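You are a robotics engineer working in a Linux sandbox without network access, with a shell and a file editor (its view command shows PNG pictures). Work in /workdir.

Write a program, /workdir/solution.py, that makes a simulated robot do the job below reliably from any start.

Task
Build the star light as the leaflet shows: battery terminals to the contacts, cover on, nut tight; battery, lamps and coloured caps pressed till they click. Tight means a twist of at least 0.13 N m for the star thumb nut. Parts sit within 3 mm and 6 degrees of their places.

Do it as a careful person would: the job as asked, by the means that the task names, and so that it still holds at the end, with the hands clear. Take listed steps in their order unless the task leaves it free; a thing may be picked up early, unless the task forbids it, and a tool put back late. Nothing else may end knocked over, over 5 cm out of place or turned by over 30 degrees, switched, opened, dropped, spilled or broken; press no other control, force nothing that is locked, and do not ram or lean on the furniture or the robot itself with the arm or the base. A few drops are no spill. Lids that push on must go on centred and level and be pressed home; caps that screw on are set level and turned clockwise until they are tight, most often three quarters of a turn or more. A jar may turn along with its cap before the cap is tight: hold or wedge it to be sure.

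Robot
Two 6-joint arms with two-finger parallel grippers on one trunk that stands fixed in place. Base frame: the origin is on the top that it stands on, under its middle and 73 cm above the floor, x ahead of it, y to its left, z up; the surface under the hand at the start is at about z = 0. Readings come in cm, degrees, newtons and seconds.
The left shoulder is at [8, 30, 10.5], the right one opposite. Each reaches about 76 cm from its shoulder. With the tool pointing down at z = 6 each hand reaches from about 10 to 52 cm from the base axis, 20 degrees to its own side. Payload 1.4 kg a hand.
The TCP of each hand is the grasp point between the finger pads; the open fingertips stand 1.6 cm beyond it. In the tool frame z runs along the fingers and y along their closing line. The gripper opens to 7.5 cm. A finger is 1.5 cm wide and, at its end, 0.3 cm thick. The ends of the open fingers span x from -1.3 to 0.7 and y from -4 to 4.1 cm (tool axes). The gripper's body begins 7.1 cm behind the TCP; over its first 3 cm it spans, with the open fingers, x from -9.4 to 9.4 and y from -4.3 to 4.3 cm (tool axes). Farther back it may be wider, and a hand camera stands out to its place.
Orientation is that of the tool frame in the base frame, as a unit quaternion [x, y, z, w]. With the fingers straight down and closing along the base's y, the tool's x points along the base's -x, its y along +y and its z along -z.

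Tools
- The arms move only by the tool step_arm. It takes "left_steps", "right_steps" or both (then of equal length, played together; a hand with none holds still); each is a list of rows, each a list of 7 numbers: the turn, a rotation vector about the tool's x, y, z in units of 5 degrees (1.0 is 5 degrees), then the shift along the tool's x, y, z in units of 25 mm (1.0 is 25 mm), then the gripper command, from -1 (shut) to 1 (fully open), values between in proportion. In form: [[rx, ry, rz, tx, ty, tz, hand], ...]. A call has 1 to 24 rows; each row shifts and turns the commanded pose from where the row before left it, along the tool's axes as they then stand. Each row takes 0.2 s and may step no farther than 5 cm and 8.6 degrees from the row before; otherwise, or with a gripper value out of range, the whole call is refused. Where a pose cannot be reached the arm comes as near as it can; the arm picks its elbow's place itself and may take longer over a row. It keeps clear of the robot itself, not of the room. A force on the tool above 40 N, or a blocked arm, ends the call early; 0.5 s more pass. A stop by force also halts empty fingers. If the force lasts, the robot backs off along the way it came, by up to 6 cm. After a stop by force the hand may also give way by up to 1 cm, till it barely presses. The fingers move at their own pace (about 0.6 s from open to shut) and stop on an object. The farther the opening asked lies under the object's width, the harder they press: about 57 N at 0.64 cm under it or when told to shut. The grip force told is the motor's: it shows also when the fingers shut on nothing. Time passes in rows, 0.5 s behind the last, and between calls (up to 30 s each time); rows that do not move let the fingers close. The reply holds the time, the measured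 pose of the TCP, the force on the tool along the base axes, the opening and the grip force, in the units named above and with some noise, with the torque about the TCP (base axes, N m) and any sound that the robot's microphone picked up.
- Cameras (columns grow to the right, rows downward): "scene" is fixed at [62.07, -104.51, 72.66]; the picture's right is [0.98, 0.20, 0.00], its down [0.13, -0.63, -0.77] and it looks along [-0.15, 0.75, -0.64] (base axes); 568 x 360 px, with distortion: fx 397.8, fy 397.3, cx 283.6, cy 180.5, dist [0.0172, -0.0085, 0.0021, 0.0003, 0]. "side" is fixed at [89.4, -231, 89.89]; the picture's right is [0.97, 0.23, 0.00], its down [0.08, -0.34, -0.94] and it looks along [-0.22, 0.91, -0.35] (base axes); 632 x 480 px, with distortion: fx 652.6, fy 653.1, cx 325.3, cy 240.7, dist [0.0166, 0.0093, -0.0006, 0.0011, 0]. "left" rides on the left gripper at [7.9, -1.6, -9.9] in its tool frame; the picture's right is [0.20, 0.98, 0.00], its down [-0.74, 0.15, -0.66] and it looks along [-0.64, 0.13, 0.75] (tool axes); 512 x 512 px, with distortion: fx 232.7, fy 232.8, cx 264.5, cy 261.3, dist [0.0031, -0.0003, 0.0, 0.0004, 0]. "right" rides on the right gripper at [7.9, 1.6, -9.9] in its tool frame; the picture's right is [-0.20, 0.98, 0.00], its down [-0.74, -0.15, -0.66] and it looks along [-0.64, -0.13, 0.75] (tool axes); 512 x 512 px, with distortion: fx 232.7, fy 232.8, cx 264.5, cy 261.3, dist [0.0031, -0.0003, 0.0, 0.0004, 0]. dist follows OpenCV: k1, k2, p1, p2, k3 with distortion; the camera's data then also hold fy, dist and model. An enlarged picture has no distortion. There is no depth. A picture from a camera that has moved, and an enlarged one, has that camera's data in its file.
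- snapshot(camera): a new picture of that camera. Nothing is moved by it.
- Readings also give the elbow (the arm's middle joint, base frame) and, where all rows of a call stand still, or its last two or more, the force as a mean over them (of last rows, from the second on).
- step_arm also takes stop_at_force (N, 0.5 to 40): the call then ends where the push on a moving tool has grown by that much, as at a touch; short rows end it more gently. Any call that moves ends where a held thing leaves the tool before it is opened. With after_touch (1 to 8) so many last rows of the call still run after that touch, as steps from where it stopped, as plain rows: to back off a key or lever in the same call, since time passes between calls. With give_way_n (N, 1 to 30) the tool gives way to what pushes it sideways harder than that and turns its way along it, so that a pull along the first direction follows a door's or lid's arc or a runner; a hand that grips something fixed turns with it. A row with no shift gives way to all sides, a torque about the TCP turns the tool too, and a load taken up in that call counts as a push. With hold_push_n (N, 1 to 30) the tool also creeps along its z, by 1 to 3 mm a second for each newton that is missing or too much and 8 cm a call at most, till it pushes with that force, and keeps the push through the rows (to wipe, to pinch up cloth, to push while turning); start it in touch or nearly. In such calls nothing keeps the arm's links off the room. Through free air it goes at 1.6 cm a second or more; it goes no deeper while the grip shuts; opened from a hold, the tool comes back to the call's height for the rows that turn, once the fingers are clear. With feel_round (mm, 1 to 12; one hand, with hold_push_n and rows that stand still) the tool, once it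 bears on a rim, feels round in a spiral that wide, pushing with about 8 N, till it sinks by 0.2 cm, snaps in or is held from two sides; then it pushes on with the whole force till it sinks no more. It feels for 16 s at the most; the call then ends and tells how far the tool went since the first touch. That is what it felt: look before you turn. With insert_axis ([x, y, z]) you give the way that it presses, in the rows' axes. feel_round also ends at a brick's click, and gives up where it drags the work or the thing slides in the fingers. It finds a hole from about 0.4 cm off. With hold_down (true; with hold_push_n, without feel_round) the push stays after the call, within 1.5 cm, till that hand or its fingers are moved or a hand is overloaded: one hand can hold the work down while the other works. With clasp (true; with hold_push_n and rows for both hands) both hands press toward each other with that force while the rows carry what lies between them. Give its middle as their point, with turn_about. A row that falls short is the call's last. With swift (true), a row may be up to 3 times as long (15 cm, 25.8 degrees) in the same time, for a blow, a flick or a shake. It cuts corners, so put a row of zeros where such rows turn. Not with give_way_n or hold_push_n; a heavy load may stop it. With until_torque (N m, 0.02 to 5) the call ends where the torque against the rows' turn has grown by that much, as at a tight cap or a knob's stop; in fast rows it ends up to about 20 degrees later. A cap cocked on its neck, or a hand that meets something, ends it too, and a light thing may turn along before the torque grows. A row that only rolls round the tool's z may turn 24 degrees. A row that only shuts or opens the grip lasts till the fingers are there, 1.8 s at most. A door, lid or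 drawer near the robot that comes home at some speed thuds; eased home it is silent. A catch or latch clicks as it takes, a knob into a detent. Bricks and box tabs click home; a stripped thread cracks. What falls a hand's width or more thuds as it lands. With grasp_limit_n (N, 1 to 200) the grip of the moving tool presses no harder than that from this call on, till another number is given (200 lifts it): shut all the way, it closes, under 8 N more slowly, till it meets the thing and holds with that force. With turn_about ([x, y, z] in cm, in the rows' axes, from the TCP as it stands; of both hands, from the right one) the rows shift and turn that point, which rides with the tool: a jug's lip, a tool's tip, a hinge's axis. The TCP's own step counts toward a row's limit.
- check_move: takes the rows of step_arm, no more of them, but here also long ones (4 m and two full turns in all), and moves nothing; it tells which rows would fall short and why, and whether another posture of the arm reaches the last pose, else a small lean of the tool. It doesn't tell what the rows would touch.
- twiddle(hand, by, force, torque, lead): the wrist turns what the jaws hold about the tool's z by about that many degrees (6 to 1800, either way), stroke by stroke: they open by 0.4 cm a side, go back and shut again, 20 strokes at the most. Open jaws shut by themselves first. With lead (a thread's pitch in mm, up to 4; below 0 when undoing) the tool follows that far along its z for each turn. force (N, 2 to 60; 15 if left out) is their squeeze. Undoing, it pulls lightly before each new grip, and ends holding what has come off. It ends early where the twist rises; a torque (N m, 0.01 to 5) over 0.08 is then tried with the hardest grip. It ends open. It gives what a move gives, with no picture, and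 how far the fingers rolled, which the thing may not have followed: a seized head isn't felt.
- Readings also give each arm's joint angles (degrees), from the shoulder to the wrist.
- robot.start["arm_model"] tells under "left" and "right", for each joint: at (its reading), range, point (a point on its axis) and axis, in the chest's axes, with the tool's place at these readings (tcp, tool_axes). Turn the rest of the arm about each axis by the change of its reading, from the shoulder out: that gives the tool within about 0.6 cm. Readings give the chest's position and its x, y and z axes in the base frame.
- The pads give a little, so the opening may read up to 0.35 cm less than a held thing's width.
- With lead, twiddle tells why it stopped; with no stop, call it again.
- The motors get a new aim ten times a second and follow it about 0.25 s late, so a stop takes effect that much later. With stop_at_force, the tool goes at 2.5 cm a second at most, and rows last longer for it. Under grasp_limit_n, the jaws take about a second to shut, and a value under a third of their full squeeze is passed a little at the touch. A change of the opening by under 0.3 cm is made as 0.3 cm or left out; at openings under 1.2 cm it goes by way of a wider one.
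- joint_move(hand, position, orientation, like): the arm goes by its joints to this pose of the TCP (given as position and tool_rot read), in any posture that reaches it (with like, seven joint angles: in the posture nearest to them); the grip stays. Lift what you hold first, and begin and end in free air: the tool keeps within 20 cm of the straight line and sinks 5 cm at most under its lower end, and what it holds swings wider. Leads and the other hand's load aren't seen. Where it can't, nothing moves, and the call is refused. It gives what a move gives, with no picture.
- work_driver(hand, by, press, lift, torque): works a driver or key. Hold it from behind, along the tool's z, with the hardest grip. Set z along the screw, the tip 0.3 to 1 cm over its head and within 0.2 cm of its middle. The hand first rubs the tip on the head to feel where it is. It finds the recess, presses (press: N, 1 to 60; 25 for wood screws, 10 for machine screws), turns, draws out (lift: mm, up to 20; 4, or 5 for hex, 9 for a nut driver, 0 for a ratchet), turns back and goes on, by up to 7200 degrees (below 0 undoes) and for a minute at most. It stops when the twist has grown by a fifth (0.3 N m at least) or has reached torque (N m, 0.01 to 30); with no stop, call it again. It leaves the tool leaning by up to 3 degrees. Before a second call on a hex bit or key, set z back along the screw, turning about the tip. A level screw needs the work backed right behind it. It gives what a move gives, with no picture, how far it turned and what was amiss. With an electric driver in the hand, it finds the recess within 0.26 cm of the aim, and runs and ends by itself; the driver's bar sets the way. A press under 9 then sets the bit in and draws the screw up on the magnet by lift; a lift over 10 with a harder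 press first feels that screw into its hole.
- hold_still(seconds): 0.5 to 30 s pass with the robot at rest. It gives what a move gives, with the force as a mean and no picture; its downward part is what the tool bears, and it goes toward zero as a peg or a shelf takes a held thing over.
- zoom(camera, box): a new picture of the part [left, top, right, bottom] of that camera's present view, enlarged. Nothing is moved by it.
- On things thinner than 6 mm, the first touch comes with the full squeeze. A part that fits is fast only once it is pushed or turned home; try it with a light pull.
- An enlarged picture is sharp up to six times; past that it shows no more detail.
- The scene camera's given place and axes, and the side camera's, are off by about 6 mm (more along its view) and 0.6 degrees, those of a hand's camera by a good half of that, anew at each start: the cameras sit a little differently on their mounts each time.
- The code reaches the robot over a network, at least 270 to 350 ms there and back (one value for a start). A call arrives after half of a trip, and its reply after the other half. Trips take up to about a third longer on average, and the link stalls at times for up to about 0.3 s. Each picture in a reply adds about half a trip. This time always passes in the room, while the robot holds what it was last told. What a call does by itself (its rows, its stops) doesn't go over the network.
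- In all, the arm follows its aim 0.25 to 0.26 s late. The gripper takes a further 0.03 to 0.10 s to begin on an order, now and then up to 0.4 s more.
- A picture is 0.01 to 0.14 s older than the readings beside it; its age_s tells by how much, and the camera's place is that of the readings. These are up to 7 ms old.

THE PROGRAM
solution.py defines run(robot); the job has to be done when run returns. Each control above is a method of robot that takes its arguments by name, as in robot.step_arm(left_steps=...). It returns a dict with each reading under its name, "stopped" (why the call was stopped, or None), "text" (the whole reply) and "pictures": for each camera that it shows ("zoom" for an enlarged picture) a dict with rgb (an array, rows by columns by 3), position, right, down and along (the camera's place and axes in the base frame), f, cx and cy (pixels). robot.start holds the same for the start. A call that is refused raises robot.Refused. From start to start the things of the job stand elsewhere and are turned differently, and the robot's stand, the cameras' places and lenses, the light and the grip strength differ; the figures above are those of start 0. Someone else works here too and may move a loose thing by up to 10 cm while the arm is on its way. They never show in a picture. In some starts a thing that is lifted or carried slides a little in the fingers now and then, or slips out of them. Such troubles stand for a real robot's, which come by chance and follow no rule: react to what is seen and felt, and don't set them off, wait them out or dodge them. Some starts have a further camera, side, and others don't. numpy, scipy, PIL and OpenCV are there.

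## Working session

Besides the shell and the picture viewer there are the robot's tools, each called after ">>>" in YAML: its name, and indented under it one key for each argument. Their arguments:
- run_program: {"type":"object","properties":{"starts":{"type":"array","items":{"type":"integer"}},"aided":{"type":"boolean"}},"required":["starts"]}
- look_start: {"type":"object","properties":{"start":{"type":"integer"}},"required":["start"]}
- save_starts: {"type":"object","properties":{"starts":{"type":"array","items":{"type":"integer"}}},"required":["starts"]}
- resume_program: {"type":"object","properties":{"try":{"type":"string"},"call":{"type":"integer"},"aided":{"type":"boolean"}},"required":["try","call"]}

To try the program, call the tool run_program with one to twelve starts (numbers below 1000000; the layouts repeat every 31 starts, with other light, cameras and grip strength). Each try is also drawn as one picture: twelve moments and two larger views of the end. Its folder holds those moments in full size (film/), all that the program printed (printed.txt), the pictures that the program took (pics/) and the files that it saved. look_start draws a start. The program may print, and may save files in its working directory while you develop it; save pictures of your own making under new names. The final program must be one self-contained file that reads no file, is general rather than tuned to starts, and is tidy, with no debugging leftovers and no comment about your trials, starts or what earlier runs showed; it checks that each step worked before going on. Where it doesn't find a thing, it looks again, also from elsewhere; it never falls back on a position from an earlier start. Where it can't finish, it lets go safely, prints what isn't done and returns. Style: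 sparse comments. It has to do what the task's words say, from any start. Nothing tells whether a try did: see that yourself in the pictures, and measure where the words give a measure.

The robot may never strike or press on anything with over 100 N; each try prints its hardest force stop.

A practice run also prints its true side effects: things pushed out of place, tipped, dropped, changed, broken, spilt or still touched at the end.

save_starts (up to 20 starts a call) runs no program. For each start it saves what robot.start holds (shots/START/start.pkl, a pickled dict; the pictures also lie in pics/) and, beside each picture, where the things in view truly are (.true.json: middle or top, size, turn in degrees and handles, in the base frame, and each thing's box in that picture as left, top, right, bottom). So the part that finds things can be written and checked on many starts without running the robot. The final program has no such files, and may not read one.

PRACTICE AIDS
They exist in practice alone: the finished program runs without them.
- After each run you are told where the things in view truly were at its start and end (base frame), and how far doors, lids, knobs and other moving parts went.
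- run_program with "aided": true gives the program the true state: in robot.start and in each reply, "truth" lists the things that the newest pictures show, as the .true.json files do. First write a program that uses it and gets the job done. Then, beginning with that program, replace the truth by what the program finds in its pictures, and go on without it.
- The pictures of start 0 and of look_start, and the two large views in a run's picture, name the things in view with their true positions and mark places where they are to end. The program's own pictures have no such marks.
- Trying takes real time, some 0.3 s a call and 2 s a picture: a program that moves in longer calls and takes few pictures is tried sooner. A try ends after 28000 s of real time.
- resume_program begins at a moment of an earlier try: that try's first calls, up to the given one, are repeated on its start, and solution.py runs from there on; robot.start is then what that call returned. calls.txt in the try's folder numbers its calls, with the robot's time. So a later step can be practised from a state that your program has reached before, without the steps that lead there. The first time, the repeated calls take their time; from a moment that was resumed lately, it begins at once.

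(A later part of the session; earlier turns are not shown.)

>>> resume_program:
  try: "023_start14"
  call: 808

```text
start 14: the program crashed; ended at 1724 s after 112 calls; force stops 3, the hardest at 40 N; side effects: none; picture: runs/028_start14/film.png
truly, at the start (base frame, cm): star battery cover middle [19.9, 1.7, 2.1], turned -39.0 degrees; block battery middle [18.1, -11.0, 1.8], turned 114.0 degrees; star thumb nut middle [26.0, 4.0, 1.6], turned 88.0 degrees; push-in lamp middle [28.8, -1.9, 1.7], turned -71.0 degrees; red lamp cap middle [50.1, -46.0, 2.8], turned 138.0 degrees; push-in lamp middle [34.1, 16.2, 0.8], turned 9.0 degrees; green lamp cap middle [78.9, -42.9, 1.9], turned 68.0 degrees; push-in lamp middle [38.0, 7.4, 1.7], turned -142.0 degrees; yellow lamp cap middle [58.1, -43.5, 2.8], turned -141.0 degrees; push-in lamp middle [10.4, -2.7, 1.7], turned -64.0 degrees; blue lamp cap middle [69.1, -27.5, 2.8], turned 54.0 degrees; push-in lamp middle [60.5, -26.8, 1.7], turned -98.0 degrees; pink lamp cap middle [60.2, -57.6, 1.9], turned -2.0 degrees; kraft party bag middle [45.7, 23.1, 6.5]; favour jar lid middle [57.6, 8.1, 8.1], turned 135.0 degrees; favour jar middle [57.6, 8.1, 4.3], turned 135.0 degrees
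truly, at the end (base frame, cm): star battery cover middle [42.6, -18.0, 3.6], turned -47.0 degrees; block battery middle [42.0, -17.4, 3.4], turned -45.0 degrees; star thumb nut middle [44.6, -20.0, 5.5], turned -120.0 degrees; push-in lamp middle [50.4, -22.1, 4.2], turned -92.0 degrees; red lamp cap middle [48.9, -11.9, 4.8], turned 143.0 degrees; push-in lamp middle [48.9, -11.9, 4.2], turned -122.0 degrees; green lamp cap middle [82.2, -44.1, 1.9], turned 86.0 degrees; push-in lamp middle [41.2, -26.7, 4.2], turned -89.0 degrees; yellow lamp cap middle [41.2, -26.7, 4.8], turned 174.0 degrees; push-in lamp middle [33.9, -19.4, 4.2], turned 79.0 degrees; blue lamp cap middle [33.9, -19.4, 4.8], turned 14.0 degrees; push-in lamp middle [38.7, -10.2, 4.2], turned 168.0 degrees; pink lamp cap middle [38.7, -10.2, 4.8], turned -156.0 degrees; favour box middle [10.5, 58.2, 3.3], turned 50.0 degrees; favour box middle [4.2, 51.6, 3.3], turned 42.0 degrees; star light case middle [43.7, -17.0, 3.3], turned -45.0 degrees
trouble: the green cap was not gripped
trouble: no grip on the green cap
trouble: no grip on the green cap
trouble: no grip on the green cap
trouble: no grip on the green cap
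trouble: no grip on the green cap
trouble: no grip on the green cap
trouble: no grip on the green cap
trouble: no grip on the green cap
trouble: no grip on the green cap
trouble: no grip on the green cap
trouble: no grip on the green cap
trouble: no grip on the green cap
trouble: no grip on the green cap
trouble: no grip on the green cap
trouble: no grip on the green cap
Traceback (most recent call last):
  File "solution.py", line 11, in run
    b.assemble();b.withdraw()
    ~~~~~~~~~~^^
  File "/workdir/dev/core.py", line 1950, in assemble
    self.complete([part for part in self.parts if part.kind in kinds])
    ~~~~~~~~~~~~~^^^^^^^^^^^^^^^^^^^^^^^^^^^^^^^^^^^^^^^^^^^^^^^^^^^^^
  File "/workdir/dev/core.py", line 1930, in complete
    self.advance(todo)
    ~~~~~~~~~~~~^^^^^^
  File "/workdir/dev/core.py", line 1901, in advance
    part, grip = self.easiest(seen)
                 ~~~~~~~~~~~~^^^^^^
  File "/workdir/dev/core.py", line 1886, in easiest
    raise Trouble(f"no grip on the {part.kind.name}")
core.Trouble: no grip on the green cap
```

```bash
cd /workdir && ./L 028_start14 at
```

```text
[808 1509s] at [ 77.7 -43.09 1.53] [-0.92 -0.4 -0. ]
[812 1518s] confirm green cap 0.71 0.49 [ 0.56 0.21 0.07 -0.48 -0.05 -0. ] [43.27 8.3 1.34] [-1. 0. 0.]
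[813 1521s] lower 2 [-1.65 -0.98 1.14] [-0.52 -0.21 -0.35] [-8.9 2.1 0.9]
[814 1522s] lower 1.0 [-0.74 -0.64 0.44] [-0.5 -0.2 -0.34] [-8.4 3.5 1.5]
[815 1524s] touch [-0.6 -0.49 -0.33] [-7.3 2.9 5.3] [-15.19 64.66 63.66 -18.88 85.31 88.86]
[816 1527s] drawn [-3.82 -2.8 -1.42] [ 8.4 -1.5 2.4] [-15.54 58.15 83.11 -34.5 85.15 89.95]
[820 1534s] survey [-30.37 37.94 60.99 56.15 67.16 91.88] ['green cap']
[821 1534s] cand green cap [44.1 8.59 2.37] green cap 0.63 1
[821 1534s] cost 27.527867271849008
[821 1534s] at [ 78.08 -43.61 1.51] [-0.88 -0.48 0. ]
[824 1541s] confirm green cap 0.66 0.46 [ 0.53 -0.24 -0.21 0.05 -0.09 0.01] [43.95 8.73 1.36] [-1. -0. 0.01]
[825 1544s] lower 2 [-1.38 -1.15 0.96] [-0.76 0.17 0.62] [-8.4 1.4 1.4]
[826 1545s] lower 1.0 [-0.84 -0.53 0.28] [-0.8 0.2 0.54] [-9.7 1.5 1.8]
[827 1547s] touch [-0.67 -0.33 -0.38] [-3.2 -0.9 3.9] [-14.91 67.07 59.52 -17.74 85.78 89.58]
[828 1550s] STOP step_arm stopped in row 9 (right hand): the force on the tool passed its limit at 40 N (the readings are from after the stop); the commanded pose is now the measured one
[828 1550s] drawn [-2.96 -1.8 -1.43] [-1.5 0.9 0.7] [-15.03 62.22 74.28 -29.43 85.6 90.47]
[832 1556s] survey [-30.37 37.94 60.99 56.15 67.16 91.88] ['green cap']
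[833 1556s] cand green cap [44.96 9.32 2.37] green cap 0.65 1
[833 1556s] cost 32.197995075067595
[833 1556s] at [ 79.16 -43.73 1.5 ] [-0.84 -0.55 0. ]
[833 1556s] CHOOSE green cap [32.2]
[837 1565s] confirm green cap 0.55 0.43 [ 0.38 -0.24 -0.13 -0.2 0.03 -0.02] [44.7 9.37 1.51] [-1. 0. 0.]
[837 1565s] plan green cap 32.8 open 5.85 width 4.85 False tool z [ 0.8 0.39 -0.45] y [-0.02 0.78 0.63] [ 0.16 0.22 0.08 -0.12 0.12 -0.09]
[838 1571s] lower 2.2 [ 0.4 -1.24 2.11] [-0.74 -0.83 0.13] [-11.3 2. 0.4]
[839 1572s] lower 1.1 [-0.04 -0.92 0.4 ] [-0.23 -0.02 -0.11] [-5.9 0.6 1.9]
[840 1574s] lower 0.5 [ 0.15 -0.1 0.93] [-1.49 -1.01 -0.16] [-11.4 2.1 1.2]
[841 1575s] lower+ [ 0.04 -0.32 0.38] [ 0.39 -0.37 -0.37]
[842 1576s] at grip [-0.02 0.01 -0.05] [ 0.54 -0.28 -0.49] [-9.9 2.2 0.9]
[843 1580s] closed 0.0 4.85 10.9 [ 0.03 -0.08 -0.01]
[843 1580s] TROUBLE the green cap was not gripped
[848 1588s] survey [-30.37 37.94 60.99 56.15 67.16 91.88] ['green cap']
[849 1588s] cand green cap [46.55 9.71 2.37] green cap 0.63 1
[849 1588s] CHECKPOINT ['pink cap']
[849 1588s] CHOOSE green cap [inf]
[849 1588s] TROUBLE no grip on the green cap
[853 1597s] survey [-30.37 37.94 60.99 56.15 67.16 91.88] ['green cap']
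[854 1597s] cand green cap [46.44 9.8 2.37] green cap 0.62 1
[854 1597s] CHECKPOINT ['pink cap']
[854 1597s] CHOOSE green cap [inf]
[854 1597s] TROUBLE no grip on the green cap
[858 1606s] survey [-30.37 37.94 60.99 56.15 67.16 91.88] ['green cap']
[859 1606s] cand green cap [46.32 9.87 2.37] green cap 0.61 1
[859 1606s] CHECKPOINT ['pink cap']
[859 1606s] CHOOSE green cap [inf]
[859 1606s] TROUBLE no grip on the green cap
[863 1616s] survey [-30.37 37.94 60.99 56.15 67.16 91.88] ['green cap']
[864 1616s] cand green cap [46.3 9.87 2.37] green cap 0.61 1
[864 1616s] CHECKPOINT ['pink cap']
[864 1616s] CHOOSE green cap [inf]
[864 1616s] TROUBLE no grip on the green cap
[868 1625s] survey [-30.37 37.94 60.99 56.15 67.16 91.88] ['green cap']
[869 1625s] cand green cap [46.22 9.84 2.37] green cap 0.6 1
[869 1625s] CHECKPOINT ['pink cap']
[869 1625s] CHOOSE green cap [inf]
[869 1625s] TROUBLE no grip on the green cap
[873 1634s] survey [-30.37 37.94 60.99 56.15 67.16 91.88] ['green cap']
[874 1634s] cand green cap [46.42 9.87 2.37] green cap 0.64 1
[874 1634s] CHECKPOINT ['pink cap']
[874 1634s] CHOOSE green cap [inf]
[874 1634s] TROUBLE no grip on the green cap
[878 1643s] survey [-30.37 37.94 60.99 56.15 67.16 91.88] ['green cap']
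[879 1643s] cand green cap [46.4 10.16 2.37] green cap 0.63 1
[879 1643s] CHECKPOINT ['pink cap']
[879 1643s] CHOOSE green cap [inf]
[879 1643s] TROUBLE no grip on the green cap
[883 1653s] survey [-30.37 37.94 60.99 56.15 67.16 91.88] ['green cap']
[884 1653s] cand green cap [46.44 9.8 2.37] green cap 0.62 1
[884 1653s] CHECKPOINT ['pink cap']
[884 1653s] CHOOSE green cap [inf]
[884 1653s] TROUBLE no grip on the green cap
[888 1662s] survey [-30.37 37.94 60.99 56.15 67.16 91.88] ['green cap']
[889 1662s] cand green cap [46.38 9.83 2.37] green cap 0.61 1
[889 1662s] CHECKPOINT ['pink cap']
[889 1662s] CHOOSE green cap [inf]
[889 1662s] TROUBLE no grip on the green cap
[893 1671s] survey [-30.37 37.94 60.99 56.15 67.16 91.88] ['green cap']
[894 1671s] cand green cap [46.45 9.94 2.37] green cap 0.63 1
[894 1671s] CHECKPOINT ['pink cap']
[894 1671s] CHOOSE green cap [inf]
[894 1671s] TROUBLE no grip on the green cap
[898 1680s] survey [-30.37 37.94 60.99 56.15 67.16 91.88] ['green cap']
[899 1680s] cand green cap [46.44 10.02 2.37] green cap 0.63 1
[899 1680s] CHECKPOINT ['pink cap']
[899 1680s] CHOOSE green cap [inf]
[899 1680s] TROUBLE no grip on the green cap
[903 1689s] survey [-30.37 37.94 60.99 56.15 67.16 91.88] ['green cap']
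[904 1689s] cand green cap [46.35 9.7 2.37] green cap 0.61 1
[904 1689s] CHECKPOINT ['pink cap']
[904 1689s] CHOOSE green cap [inf]
[904 1689s] TROUBLE no grip on the green cap
[908 1698s] survey [-30.37 37.94 60.99 56.15 67.16 91.88] ['green cap']
[909 1698s] cand green cap [46.2 9.88 2.37] green cap 0.61 1
[909 1698s] CHECKPOINT ['pink cap']
[909 1698s] CHOOSE green cap [inf]
[909 1698s] TROUBLE no grip on the green cap
[913 1708s] survey [-30.37 37.94 60.99 56.15 67.16 91.88] ['green cap']
[914 1708s] cand green cap [46.24 9.88 2.37] green cap 0.61 1
[914 1708s] CHECKPOINT ['pink cap']
[914 1708s] CHOOSE green cap [inf]
[914 1708s] TROUBLE no grip on the green cap
[918 1717s] survey [-30.37 37.94 60.99 56.15 67.16 91.88] ['green cap']
[919 1717s] cand green cap [46.53 9.8 2.37] green cap 0.62 1
[919 1717s] CHECKPOINT ['pink cap']
[919 1717s] CHOOSE green cap [inf]
[919 1717s] TROUBLE no grip on the green cap
```

```bash
cd /workdir && ls && wc -l src/*.py
```

```text
L
__pycache__
build.py
dev
m.png
mont.py
pics
runs
shots
solution.py
src
start0
tab.py
view
  145 src/a_geometry.py
  142 src/b_models.py
  279 src/c_vision.py
   87 src/d_space.py
  227 src/e_arm.py
  203 src/f_parts.py
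  124 src/g_bench.py
   60 src/h_plan.py
  102 src/i_find.py
  233 src/j_handle.py
  241 src/k_fit.py
  111 src/l_job.py
 1954 total
```

```bash
cd /workdir && cat src/a_geometry.py src/b_models.py src/c_vision.py
```

```text
"""Builds the star light: battery, cover, nut, lamps, caps. Units: cm, degrees, newtons."""
import os

for _name in ("OMP_NUM_THREADS", "OPENBLAS_NUM_THREADS"):
    os.environ.setdefault(_name, "1")

import copy
import itertools
from collections import namedtuple
from functools import cached_property

import cv2
import numpy as np
from scipy.ndimage import gaussian_filter1d
from scipy.optimize import least_squares
from scipy.spatial import ConvexHull
from scipy.spatial.transform import Rotation

DEG = np.pi / 180
X, Y, Z = np.eye(3)


# ---------------------------------------------------------------- geometry

def rot(axis, angle):
    vec = np.asarray(axis, float) * np.asarray(angle, float)[..., None] * DEG
    size, K = np.linalg.norm(vec, axis=-1)[..., None, None], np.cross(np.eye(3), vec[..., None, :])
    return np.eye(3) + np.sinc(size / np.pi) * K + 0.5 * np.sinc(size / (2 * np.pi)) ** 2 * (K @ K)


def pose(R=np.eye(3), p=(0, 0, 0)):
    R, p = np.asarray(R, float), np.asarray(p, float)
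    T = np.zeros(np.broadcast_shapes(R.shape[:-2], p.shape[:-1]) + (4, 4))
    T[..., :3, :3], T[..., :3, 3], T[..., 3, 3] = R, p, 1
    return T


def shift(x=0.0, y=0.0, z=0.0):
    return pose(p=(x, y, z))


def inv(T):
    R = np.swapaxes(T[..., :3, :3], -1, -2)
    return pose(R, -(R @ T[..., :3, 3:])[..., 0])


def apply(T, points):
    points = np.asarray(points, float)
    if points.ndim == 1:
        return T[..., :3, :3] @ points + T[..., :3, 3]
    return points @ np.swapaxes(T[..., :3, :3], -1, -2) + T[..., None, :3, 3]


def twist(x):
    return pose(rot(x[3:6], 1.0), x[:3])


def untwist(T):
    turn = Rotation.from_matrix(T[..., :3, :3].reshape(-1, 3, 3)).as_rotvec() / DEG
    return np.concatenate([T[..., :3, 3], turn.reshape(T.shape[:-2] + (3,))], -1)


def unit(v):
    v = np.asarray(v, float)
    return v / np.maximum(np.linalg.norm(v, axis=-1, keepdims=True), 1e-9)


def norm(v):
    return np.linalg.norm(v, axis=-1)


def angle_between(a, b):
    return np.arccos(np.clip((unit(a) * unit(b)).sum(-1), -1, 1)) / DEG


def heading(v):
    return np.arctan2(v[..., 1], v[..., 0]) / DEG


def swing(a, b):
    """The shortest rotation that takes direction a to direction b."""
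    return rot(unit(np.cross(a, b)), angle_between(a, b))


def blend(A, B, t):
    turn = untwist(inv(A) @ B)[3:]
    t = np.asarray(t, float)
    return pose(A[:3, :3] @ rot(turn, t), A[:3, 3] + t[..., None] * (B[:3, 3] - A[:3, 3]))


def grid(*axes):
    return np.array(list(itertools.product(*axes)), float).T


# -------------------------------------------------------------- kinematics

UPPER, FORE, BEND, WRIST = 26.4, 25.224, 13.76, 7.4
TOOL = np.array([4.4, 0, 16.63])
LOW = np.array([-140, -85, 31, -86, 18, -115.0])
HIGH = np.array([165, 112, 170, 86, 162, 115.0])


def forward(base, q):
    """Tool pose, and the places of elbow, wrist pitch joint, wrist motor and wrist centre."""
    q = np.moveaxis(np.asarray(q, float), -1, 0)
    A = rot(Z, q[0])
    elbow = base + 2 * A[..., 0] + UPPER * (A @ rot(Y, q[1]))[..., 2]
    pitch = elbow + FORE * (A @ rot(Y, q[1] + q[2] - BEND))[..., 2]
    B = A @ rot(Y, q[1] + q[2] + q[3])
    centre = pitch + WRIST * B[..., 2]
    R = B @ rot(X, q[4] - 90) @ rot(Z, q[5])
    return pose(R, centre + R @ TOOL), np.stack([elbow, pitch, centre - 5.5 * B[..., 0], centre], -2)


def inverse(base, T, stretch=False):
    """Joint angles of a tool pose; out of reach they are NaN, or with `stretch` the nearest."""
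    R = T[..., :3, :3]
    w = T[..., :3, 3] - R @ TOOL - base
    yaw = heading(w)
    M = rot(Z, -yaw) @ R
    pitch = np.arctan2(M[..., 0, 2], M[..., 2, 2]) / DEG % 360
    M = rot(Y, -pitch) @ M
    side = np.arctan2(-M[..., 1, 2], M[..., 2, 2]) / DEG
    roll = heading((rot(X, -side) @ M)[..., 0])
    r = np.hypot(w[..., 0], w[..., 1]) - 2 - WRIST * np.sin(pitch * DEG)
    h = w[..., 2] - WRIST * np.cos(pitch * DEG)
    c = (r * r + h * h - UPPER ** 2 - FORE ** 2) / (2 * UPPER * FORE)
    bend = np.arccos(np.clip(c, -1, 1) if stretch else np.where(np.abs(c) <= 1, c, np.nan))
    shoulder = (np.arctan2(r, h) - np.arctan2(FORE * np.sin(bend), UPPER + FORE * np.cos(bend))) / DEG
    elbow = bend / DEG + BEND
    return np.stack([yaw, shoulder, elbow, pitch - shoulder - elbow, side + 90, roll], -1)


def leeway(q):
    return np.nan_to_num(np.minimum(q - LOW, HIGH - q).min(-1), nan=-99.0)


def bent(q, flex):
    """True joint angles from the motors': an offset each, and a sag with the hand's lever about the joint."""
    upper, fore, pitch, side = (a * DEG for a in (q[..., 1], q[..., 1] + q[..., 2] - BEND, q[..., 1:4].sum(-1),
                                                  q[..., 4] - 90))
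    hand = (WRIST + 4 * np.cos(side)) * np.sin(pitch)
    elbow = FORE * np.sin(fore) + hand
    levers = 0 * hand, UPPER * np.sin(upper) + elbow - 35, elbow - 28, hand, 4 * np.sin(side) * np.cos(pitch), 0 * hand
    return q + flex[0] + flex[1] * np.stack(levers, -1)
# ------------------------------------------------------------------ models

# Colours as they look once the mat is balanced to MAT.
MAT, WOOD, GOLD, WHITE = (115, 125, 128), (215, 190, 135), (185, 155, 65), (220, 220, 205)
GREY, BLACK, METAL = (135, 137, 137), (50, 50, 50), (141, 143, 145)
COLLAR, CREAM, BRASS = (215, 219, 217), (218, 217, 185), (186, 154, 68)
TEAL, NAVY, BAND = (77, 172, 172), (45, 105, 148), (210, 180, 65)
CAP_COLOURS = {"red": (209, 67, 58), "green": (86, 169, 89), "yellow": (224, 197, 67),
               "blue": (69, 123, 193), "pink": (208, 129, 159)}

# The kit's frame lies under the star's middle, x towards the stud, y away from the label.
BOARD_TOP, FLOOR, WALL_TOP, SOCKET_TOP, STUD_TOP = 0.9, 2.5, 3.15, 3.71, 5.7
STUD_X, SOCKET_RING = 2.8, 8.84
# The leaflet's view from above: direction of each colour's socket.
SOCKETS = {"red": 90, "green": 18, "yellow": -54, "blue": -126, "pink": 162}


class Solid:
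    """A convex piece of one colour; traced pieces give edges to fit on."""

    def __init__(self, points, colour, traced=True):
        self.points, self.colour, self.traced = np.array(points, float), colour, traced
        hull = ConvexHull(self.points)
        self.planes = np.unique(hull.equations.round(6), axis=0)
        edges = np.array([(*np.delete(corners, k), i, j)
                          for i, corners in enumerate(hull.simplices) for k, j in enumerate(hull.neighbors[i])
                          if j > i and hull.equations[i, :3] @ hull.equations[j, :3] < 0.9999])
        self.ends, self.sides = edges[:, :2], hull.equations[edges[:, 2:]]
        self.middle = self.points.mean(0)
        self.radius = norm(self.points - self.middle).max()


class Body:
    def __init__(self, solids, T=np.eye(4)):
        self.solids, self.T = solids, T

    @property
    def p(self):
        return self.T[:3, 3]

    @cached_property
    def points(self):
        return np.vstack([s.points for s in self.solids])

    def at(self, T):
        return Body(self.solids, T)


def box(x0, x1, y0, y1, z0, z1):
    return grid((x0, x1), (y0, y1), (z0, z1)).T


def lathe(profile, at=(0, 0), sides=24):
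    a = np.arange(sides) * 2 * np.pi / sides
    return np.vstack([np.c_[at[0] + r * np.cos(a), at[1] + r * np.sin(a), np.full(sides, z)] for r, z in profile])


def polar(radius, angle):
    return radius * np.array([np.cos(angle * DEG), np.sin(angle * DEG)])


def star_solids():
    rim = [polar(7.93 if k % 2 else 15.85, 90 + 36 * k) for k in range(10)]
    solids = []
    for k, a in enumerate(rim):
        b = rim[k - 1]
        n = 0.145 * unit((b - a)[::-1] * (1, -1))
        solids.append(Solid([(*(e + s * n), z) for e in (a, b) for s in (1, -1) for z in (0.97, WALL_TOP)], GOLD))
        if k % 2 == 0:
            kite = (a, b, rim[k + 1], (0, 0))
            solids.append(Solid([(*e, z) for e in kite for z in (BOARD_TOP, FLOOR)], WHITE, False))
    for angle in SOCKETS.values():
        ring = [(1.55, FLOOR), (1.55, SOCKET_TOP - 0.17), (1.38, SOCKET_TOP)]
        solids.append(Solid(lathe(ring, polar(SOCKET_RING, angle)), GREY))
    for piece in ((-3.7, 1.82, 1.365, 1.61), (-3.7, 1.82, -1.61, -1.365), (1.58, 1.82, -1.61, 1.61)):
        solids.append(Solid(box(*piece, FLOOR, 2.87), BLACK))
    return solids + [
        Solid(box(-3.7, -3.4, -1.78, 1.78, FLOOR, 3.85), None, False),
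        Solid(box(-1.4, 1.4, -7.32, -5.83, FLOOR, FLOOR + 0.15), BLACK),
        Solid(lathe([(0.245, FLOOR), (0.245, STUD_TOP - 0.2), (0.15, STUD_TOP)], (STUD_X, 0), 12), (165, 165, 165))]


def board_solids():
    return [Solid(box(-33.5, 33.5, -14.7, 16.85, 0.8, BOARD_TOP), MAT),
            Solid(box(-33.75, 33.75, -14.9, 17.05, 0, 0.8), (170, 130, 80), False),
            Solid(box(-33.4, -10.64, 10.86, 13.5, BOARD_TOP, 2.1), WOOD),
            Solid(box(-100, 61, -41, 39, -2, 0), WOOD, False)]


def lamp_solids():
    """Round parts have their axis along z, a lamp or cap with its dome upwards."""
    return [Solid(lathe([(0.375, -1.49), (0.495, -1.39), (0.495, -0.5)]), METAL),
            Solid(lathe([(0.785, -0.5), (0.785, 0.56)]), COLLAR),
            Solid(lathe([(0.655, 0.56), (0.655, 0.82), (0.58, 1.1), (0.42, 1.33), (0.15, 1.46)]), CREAM)]


def cap_solids(colour):
    return [Solid(lathe([(1.915, -2.24), (1.915, 1.07), (1.61, 1.75), (0.8, 2.28)]), colour),
            Solid(lathe([(1.62, -2.26), (1.62, -2.23)]), np.multiply(colour, 0.4))]


def nut_solids():
    return [Solid(lathe([(1.178, -0.7), (1.178, 0.7)]), BRASS),
            Solid(lathe([(0.277, -0.71), (0.277, 0.71)], sides=12), (55, 40, 15))]


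def battery_solids():
    """The terminals point along -x."""
    block = np.vstack([box(0.11 * x - 2.0, 2.39 - 0.11 * x, 0.11 * y - 1.27, 1.27 - 0.11 * y, 0.11 * z - 0.86,
                           0.86 - 0.11 * z) for x, y, z in 1 - np.eye(3)])
    band = np.minimum(block[block[:, 2] > 0] * 1.004, (-1.05, 2, 2))
    studs = [Solid(lathe([(r, -2.39), (r, -2)], (0, y), 12)[:, ::-1], METAL) for r, y in ((0.4, 0.64), (0.3, -0.645))]
    return [Solid(block, NAVY), Solid(band, BAND)] + studs


def cover_solids():
    return [Solid(box(-4, 4, -2, 2, -1.15, 1.15), TEAL),
            Solid(lathe([(0.355, 1.14), (0.355, 1.16)], (STUD_X, 0), 12), (20, 45, 45))]


def finger_points(side, gap):
    """Corners of a finger's blade and of its root, in the tool's frame."""
    blade = [(0.45, 0, 1.6), (-0.55, 0, 1.6), (0.45, 0.3, 1.6), (-0.55, 0.3, 1.6), (0.55, 0.2, -3.4),
             (-5.0, 0.2, -3.4), (0.55, 1.9, -3.4), (-5.0, 1.9, -3.4)]
    root = blade[4:] + [(x, y, z) for x in (0.55, -9.5) for y in (0.4, 3.1) for z in (-5.1, -6.9)]
    return [(np.array(piece) + (0, gap / 2, 0)) * (1, side, 1) for piece in (blade, root)]


def fingertip_solids(gap):
    end, waist, root = (box(x, 0.47, *y, z, z) + (0, gap / 2, 0) for x, y, z in (
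        (-0.55, (0.07, 0.27), 1.58), (-2.4, (0.1, 0.76), -0.6), (-5, (0.2, 1.8), -3.4)))
    return [Solid(np.vstack([waist, piece]) * (1, side, 1), BLACK, piece is end)
            for piece in (end, root) for side in (1, -1)]


def hand_solids(gap):
    pieces = finger_points(1, gap) + finger_points(-1, gap) + [box(-9.5, 0.7, -4.5, 4.5, -14, -6.2)]
    return [Solid(piece, BLACK, False) for piece in pieces]


STAR, BOARD = Body(star_solids()), Body(board_solids())
KIT = Body(STAR.solids + BOARD.solids)
# ------------------------------------------------------------------ vision

OPPONENT = np.array([[0.2, 0.2, 0.2], [0.8, -0.8, 0], [0.5, 0.5, -1]], np.float32)
UNKNOWN = (140, 135, 125)


def camera_pose(picture):
    axes = np.c_[picture["right"], picture["down"], picture["along"]]
    return pose(Rotation.from_matrix(axes).as_matrix(), picture["position"])


class View:
    """An undistorted picture with its camera's pose and the hand that is in its way."""

    def __init__(self, picture, gain=1.0):
        self.T, self.f, self.hand = camera_pose(picture), float(picture["f"]), []
        self.centre = np.array([picture["cx"], picture["cy"]], float) - 0.5
        self.rgb = (picture["rgb"][..., :3] * gain).astype(np.float32)
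        if picture.get("dist") is not None:
            ideal = np.array([[self.f, 0, self.centre[0]], [0, self.f, self.centre[1]], [0, 0, 1]])
            real = ideal * [[1, 1, 1], [1, picture.get("fy", self.f) / self.f, 1], [1, 1, 1]]
            self.rgb = cv2.undistort(self.rgb, real, np.array(picture["dist"], float), None, ideal)
        self.size = np.array(self.rgb.shape[1::-1])

    @cached_property
    def features(self):
        return self.rgb @ OPPONENT.T

    def move(self, T):
        self.T, self.hand = T @ self.T, [body.at(T @ body.T) for body in self.hand]

    def crop(self, point, span, scale):
        """The part round a point, `span` cm wide, at no more than `scale` pixels a cm."""
        shrink, view = min(1.0, scale / abs(self.scale(point))), copy.copy(self)
        half = span * abs(self.scale(point)) / 2
        low, high = (np.clip(self.project(point) + s * half, 0, self.size).astype(int) for s in (-1, 1))
        if (high - low).min() < 12:
            return None
        vars(view).pop("features", None)
        view.rgb = cv2.resize(self.rgb[low[1]:high[1], low[0]:high[0]], None, fx=shrink, fy=shrink,
                              interpolation=cv2.INTER_AREA)
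        view.f, view.centre = self.f * shrink, (self.centre - low + 0.5) * shrink - 0.5
        view.size = np.array(view.rgb.shape[1::-1])
        return view

    def onto(self, pixels, height):
        """Where the rays through some pixels meet a level plane."""
        rays = self.rays(np.atleast_2d(pixels))
        return self.T[:3, 3] + rays * ((height - self.T[2, 3]) / np.minimum(rays[:, 2], -1e-3))[:, None]

    def project(self, points):
        local = apply(inv(self.T), points)
        return local[..., :2] / np.maximum(local[..., 2:], 1e-3) * self.f + self.centre

    def rays(self, pixels):
        return np.c_[(pixels - self.centre) / self.f, np.ones(len(pixels))] @ self.T[:3, :3].T

    def inside(self, pixels, border=3):
        return ((pixels > border) & (pixels < self.size - 1 - border)).all(-1)

    def colours(self, pixels):
        return self.rgb[tuple(np.rint(pixels[:, ::-1]).astype(int).T)]

    def scale(self, point):
        return self.f / apply(inv(self.T), point)[2]


def tone(rgb):
    """Colour coordinates in which shading counts for little: hue and saturation as a vector, and brightness."""
    rgb = np.asarray(rgb, np.float32) + 4
    total = rgb.sum(-1, keepdims=True)
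    return np.concatenate([rgb[..., ::2] / total - 1 / 3, 0.06 * np.log(total)], -1)


def misfit(tones, colour, palest=0.45, deepest=1.6):
    """How far some tones lie from a colour that gloss may pale and shade may deepen."""
    own = tone(colour)
    hue = own[..., :2]
    depth = np.clip((tones[..., :2] * hue).sum(-1) / ((hue * hue).sum(-1) + 1e-6), palest, deepest)
    return np.hypot(norm(tones[..., :2] - depth[..., None] * hue), tones[..., 2] - own[..., 2])


def cast(bodies, origin, rays):
    """For each ray the first solid met (100 * body + solid, or -1), its colour and the depth."""
    depth, owner = np.full(len(rays), np.inf), np.full(len(rays), -1)
    colour = np.tile(np.array(UNKNOWN, float), (len(rays), 1))
    square = (rays * rays).sum(1)
    for b, body in enumerate(bodies):
        o, d = apply(inv(body.T), origin), rays @ body.T[:3, :3]
        for k, solid in enumerate(body.solids):
            m = solid.middle - o
            near = np.nonzero(m @ m - (d @ m) ** 2 / square < solid.radius ** 2)[0]
            if not len(near):
                continue
            slope = d[near] @ solid.planes[:, :3].T
            t = -(solid.planes[:, :3] @ o + solid.planes[:, 3]) / np.where(np.abs(slope) < 1e-9, 1e-9, slope)
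            enter, leave = np.where(slope < 0, t, -np.inf).max(1), np.where(slope >= 0, t, np.inf).min(1)
            hit = (enter < leave) & (enter > 0) & (enter < depth[near])
            at = near[hit]
            depth[at], owner[at] = enter[hit], 100 * b + k
            colour[at] = np.nan if solid.colour is None else solid.colour
    return owner, colour, depth


def outline(body, view, others, step):
    """Visible silhouette points of a body: places, picture normals, expected contrast, origin."""
    eye, ahead = apply(inv(body.T), view.T[:3, 3]), view.T[:3, 2] @ body.T[:3, :3]
    rows = [np.zeros((0, 9))]
    for k, solid in enumerate(body.solids):
        facing = solid.sides @ np.r_[eye, 1]
        ends = solid.ends[(facing[:, 0] * facing[:, 1] < 0) & ((solid.points - eye) @ ahead > 1)[solid.ends].any(1)]
        if not solid.traced or not len(ends):
            continue
        a, b = apply(body.T, solid.points)[ends.T]
        near, far = ((e - view.T[:3, 3]) @ view.T[:3, 2] for e in (a, b))
        length = np.minimum(norm(b - a) * view.f / np.maximum((near + far) / 2, 10), 2500)
        total = np.r_[0, np.cumsum(length)]
        along = np.arange(step / 2, total[-1], step)
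        e = np.searchsorted(total, along) - 1
        t = ((along - total[e]) / length[e])[:, None]
        places = a[e] + t * (b - a)[e]
        out = np.cross(places - view.T[:3, 3], (b - a)[e])
        out *= np.sign((out * (places - apply(body.T, solid.middle))).sum(1))[:, None]
        rows.append(np.c_[places, unit((out @ view.T[:3, :3])[:, :2]), np.full(len(e), k), ends[e], t])
    rows = np.vstack(rows)
    rows = rows[view.inside(view.project(rows[:, :3]))]
    pixels, normals, n = view.project(rows[:, :3]), rows[:, 3:5], len(rows)
    rays = view.rays(np.vstack([pixels - 1.2 * normals, pixels + 1.2 * normals]))
    owner, colour, depth = cast([body] + others + view.hand, view.T[:3, 3], rays)
    contrast = (colour[n:] - colour[:n]) @ OPPONENT.T
    seen = (owner[:n] == rows[:, 5]) & (np.nan_to_num(norm(contrast)) > 10)
    seen &= (owner[n:] < 100) | (depth[n:] > depth[:n] - 1)
    return rows[seen, :3], normals[seen], contrast[seen], rows[seen, 5:]


def edge_response(view, pixels, normals, contrast, reach, blur):
    """How well the picture shows the expected contrast at each offset along each normal."""
    offsets = np.arange(-reach - 3, reach + 4)[None, :, None]
    strip = 0
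    for aside in (-1.2, 0, 1.2):
        at = ((pixels + aside * normals[:, ::-1] * (1, -1))[:, None] + offsets * normals[:, None]).astype(np.float32)
        strip = strip + cv2.remap(view.features, at[..., 0], at[..., 1], cv2.INTER_LINEAR,
                                  borderMode=cv2.BORDER_REPLICATE)
    slope = gaussian_filter1d(strip, blur, axis=1, order=1)[:, 3:-3] * blur
    agreed = np.maximum((slope * unit(contrast)[:, None]).sum(2), 0)
    return agreed ** 3 / (norm(slope) + 1) ** 2 / np.clip(norm(contrast), 20, 60)[:, None]


def nearest_edges(response, reach):
    offsets, rows = np.arange(-reach, reach + 1), np.arange(len(response))
    peak = np.zeros(response.shape, bool)
    peak[:, 1:-1] = (response[:, 1:-1] >= response[:, :-2]) & (response[:, 1:-1] > response[:, 2:])
    merit = peak * np.minimum(response, 0.9) * np.exp(-1.1 * (offsets / reach) ** 2)
    j = np.clip(merit.argmax(1), 1, 2 * reach - 1)
    a, b, c = response[rows, j - 1], response[rows, j], response[rows, j + 1]
    found = offsets[j] + np.clip(0.5 * (a - c) / np.minimum(a - 2 * b + c, -1e-6), -0.5, 0.5)
    return found, np.where(peak[rows, j] & (b > 0.12), np.minimum(b / 0.45, 1), 0)


def edge_jacobian(view, places, normals, frame):
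    local = apply(inv(view.T), places)
    pull = np.c_[normals, -(normals * local[:, :2]).sum(1) / local[:, 2]] * view.f / local[:, 2:]
    pull = pull @ view.T[:3, :3].T @ frame[:3, :3]
    return np.c_[pull, np.cross(apply(inv(frame), places), pull) * DEG]


class Fit:
    """Moves a body until its outline lies on the pictures' edges.

    sigma is the prior spread of the move in `frame`; slack that of each camera's own error.
    Reaches of 10 px and more are searched at random, shorter ones solved by least squares.
    """

    def __init__(self, body, views, others, sigma, frame=None, reaches=(24, 12, 6, 4, 3), slack=0.0, step=5):
        frame = pose(p=body.p) if frame is None else frame
        self.T, self.support, self.count, self.information = body.T, 0.0, 0, np.zeros((6, 6))
        spread = np.r_[sigma, np.repeat([max(slack * abs(v.scale(body.p)), 1e-3) for v in views], 2)]
        x, rng = np.zeros(len(spread)), np.random.default_rng(0)
        for reach in reaches:
            rows, responses = [], []
            for k, view in enumerate(views):
                places, normals, contrast, _ = outline(body.at(self.T), view, others, step)
                if not len(places):
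                    continue
                own = slice(6 + 2 * k, 8 + 2 * k)
                J = np.zeros((len(places), len(x)))
                J[:, :6], J[:, own] = edge_jacobian(view, places, normals, frame @ shift(*x[:3])), normals
                rows.append(J)
                responses.append(edge_response(view, view.project(places) + x[own], normals, contrast, reach,
                                               1 + reach / 24))
            if sum(map(len, rows)) < 8:
                self.support = 0.0
                return
            J, response = np.vstack(rows), np.vstack(responses)
            if reach >= 10:
                x = x + self.search(J, response, reach, x, spread, rng)
            else:
                x = x + self.solve(J, response, reach, x, spread)
            self.T = frame @ twist(x) @ inv(frame) @ body.T
        self.move = x[:6]

    @staticmethod
    def search(J, response, reach, x, spread, rng):
        cover = np.linalg.inv(np.diag(spread ** -2.0) + J.T @ J / len(J) * (2.5 / reach) ** 2)
        mean, rows = np.zeros(len(x)), np.arange(len(J))
        for blur in np.array([1 / 6, 1 / 9, 1 / 14, 1 / 20]) * reach:
            merit = gaussian_filter1d(np.minimum(response, 0.6), max(blur, 0.8), axis=1) * max(blur, 1)
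            merit[:, [0, -1]] = merit.mean()
            trials = mean + rng.standard_normal((700, len(x))) @ np.linalg.cholesky(cover).T
            score = merit[rows, np.clip(np.rint(trials @ J.T).astype(int) + reach, 0, 2 * reach)].mean(1)
            best = trials[np.argsort(0.004 * (((x + trials) / spread) ** 2).sum(1) - score)[:30]]
            mean, cover = best[:8].mean(0), np.cov(best.T) + 0.05 * cover
        return mean

    def solve(self, J, response, reach, x, spread):
        found, strength = nearest_edges(response, reach)
        move, noise = np.zeros(len(x)), 1.5 * max(1.0, len(J) / 150) ** 0.5
        for _ in range(5):
            weight = strength / (1 + ((found - J @ move) / max(1.2, reach / 3)) ** 2) ** 2
            H = J.T @ (J * weight[:, None]) / noise ** 2
            move = np.linalg.solve(H + np.diag(spread ** -2.0), J.T @ (weight * found) / noise ** 2 - x / spread ** 2)
        self.support, self.count, self.information = weight.mean(), len(J), H[:6, :6]
        return move


def likeness(body, view, others):
    """The share of a body that is in sight, and how well the colours on and round it bear it out."""
    corners = view.project(apply(body.T, body.points))
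    low, high = corners.min(0), corners.max(0)
    pixels = low + grid(*[np.linspace(-0.2, 1.2, 30)] * 2).T * (high - low)
    rays, eye = view.rays(pixels), view.T[:3, 3]
    own, colour, depth = cast([body], eye, rays)
    _, behind, other_depth = cast(others + view.hand, eye, rays)
    shown = view.inside(pixels, 1) & ~np.isnan(behind[:, 0])
    on, off = shown & (own >= 0) & (depth < other_depth), shown & (own < 0)
    if on.sum() < 15:
        return 0.0, 0.0
    seen = np.zeros((len(pixels), 3))
    seen[shown] = tone(view.colours(pixels[shown]))
    as_ground = misfit(seen, np.nan_to_num(behind), 0.8, 1.25)
    as_body, as_main = misfit(seen, colour), misfit(seen, np.median(colour[on], axis=0), 0.7)
    agree = np.where(as_body < as_ground, np.exp(-(as_body / 0.08) ** 2), 0)[on].sum()
    spill = ((as_main < 0.6 * as_ground) & (as_main < 0.05))[off].sum()
    expected, found = ((c - c.mean(0)) @ OPPONENT.T * (1, 1, 1.5) for c in (colour[on], view.colours(pixels[on])))
    pattern = ((expected * found).mean() + 3) / ((expected ** 2).mean() + 3)
    return on.sum() / (own >= 0).sum(), agree / (on.sum() + spill) * np.clip(0.3 + 1.4 * pattern, 0.3, 1)


def mat_colours(view):
    pixels = grid(*(range(8, n - 8, 8) for n in view.size)).T
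    colour = cast([KIT] + view.hand, view.T[:3, 3], view.rays(pixels))[1]
    on_mat = (colour == MAT).all(1)
    return view.colours(pixels[on_mat])


def find_kit(view):
    """The kit's pose in the base frame and the fit's support, from one picture of the whole table."""
    xs, ys, around = np.arange(-50.0, 130), np.arange(-90.0, 90), np.arange(-42.0, 43)
    pixels = view.project(np.c_[grid(xs, ys).T, np.full(len(xs) * len(ys), 2.0)]).astype(np.float32)
    pixels = pixels.reshape(len(xs), len(ys), 2)
    weights = np.float32([2, 0.5, 0.5])
    top = cv2.remap(cv2.GaussianBlur(view.features * weights, (0, 0), 1), pixels[..., 0], pixels[..., 1],
                    cv2.INTER_LINEAR, borderMode=cv2.BORDER_REPLICATE)
    plan = np.c_[grid(around, around).T, np.full(len(around) ** 2, -1000.0)]
    drawing = np.nan_to_num(cast([KIT], 1002 * Z, plan)[1], nan=60).astype(np.float32) @ OPPONENT.T * weights
    mask = ((np.abs(plan[:, 0]) < 37) & (np.abs(plan[:, 1]) < 19)).astype(np.float32)
    shape, middle, guesses = (len(around),) * 2, len(around) // 2, []
    for yaw in range(0, 360, 4):
        turn = cv2.getRotationMatrix2D((middle, middle), yaw, 1)
        match = cv2.matchTemplate(top, cv2.warpAffine(drawing.reshape(shape + (3,)), turn, shape),
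                                  cv2.TM_CCOEFF_NORMED, mask=cv2.warpAffine(mask.reshape(shape), turn, shape))
        match = np.where(np.abs(match) < 1, match, 0)
        i, j = np.unravel_index(match.argmax(), match.shape)
        guesses.append((match[i, j], pose(rot(Z, yaw), (xs[i + middle], ys[j + middle], 0))))
    guesses.sort(key=lambda guess: -guess[0])
    fits = [Fit(KIT.at(T), [view], [], [2, 2, 0.3, 0.3, 0.3, 4], reaches=(12, 6, 4, 3), step=3)
            for _, T in guesses[:10]]
    best = max(fits, key=lambda fit: fit.support)
    return best.T, best.support
```

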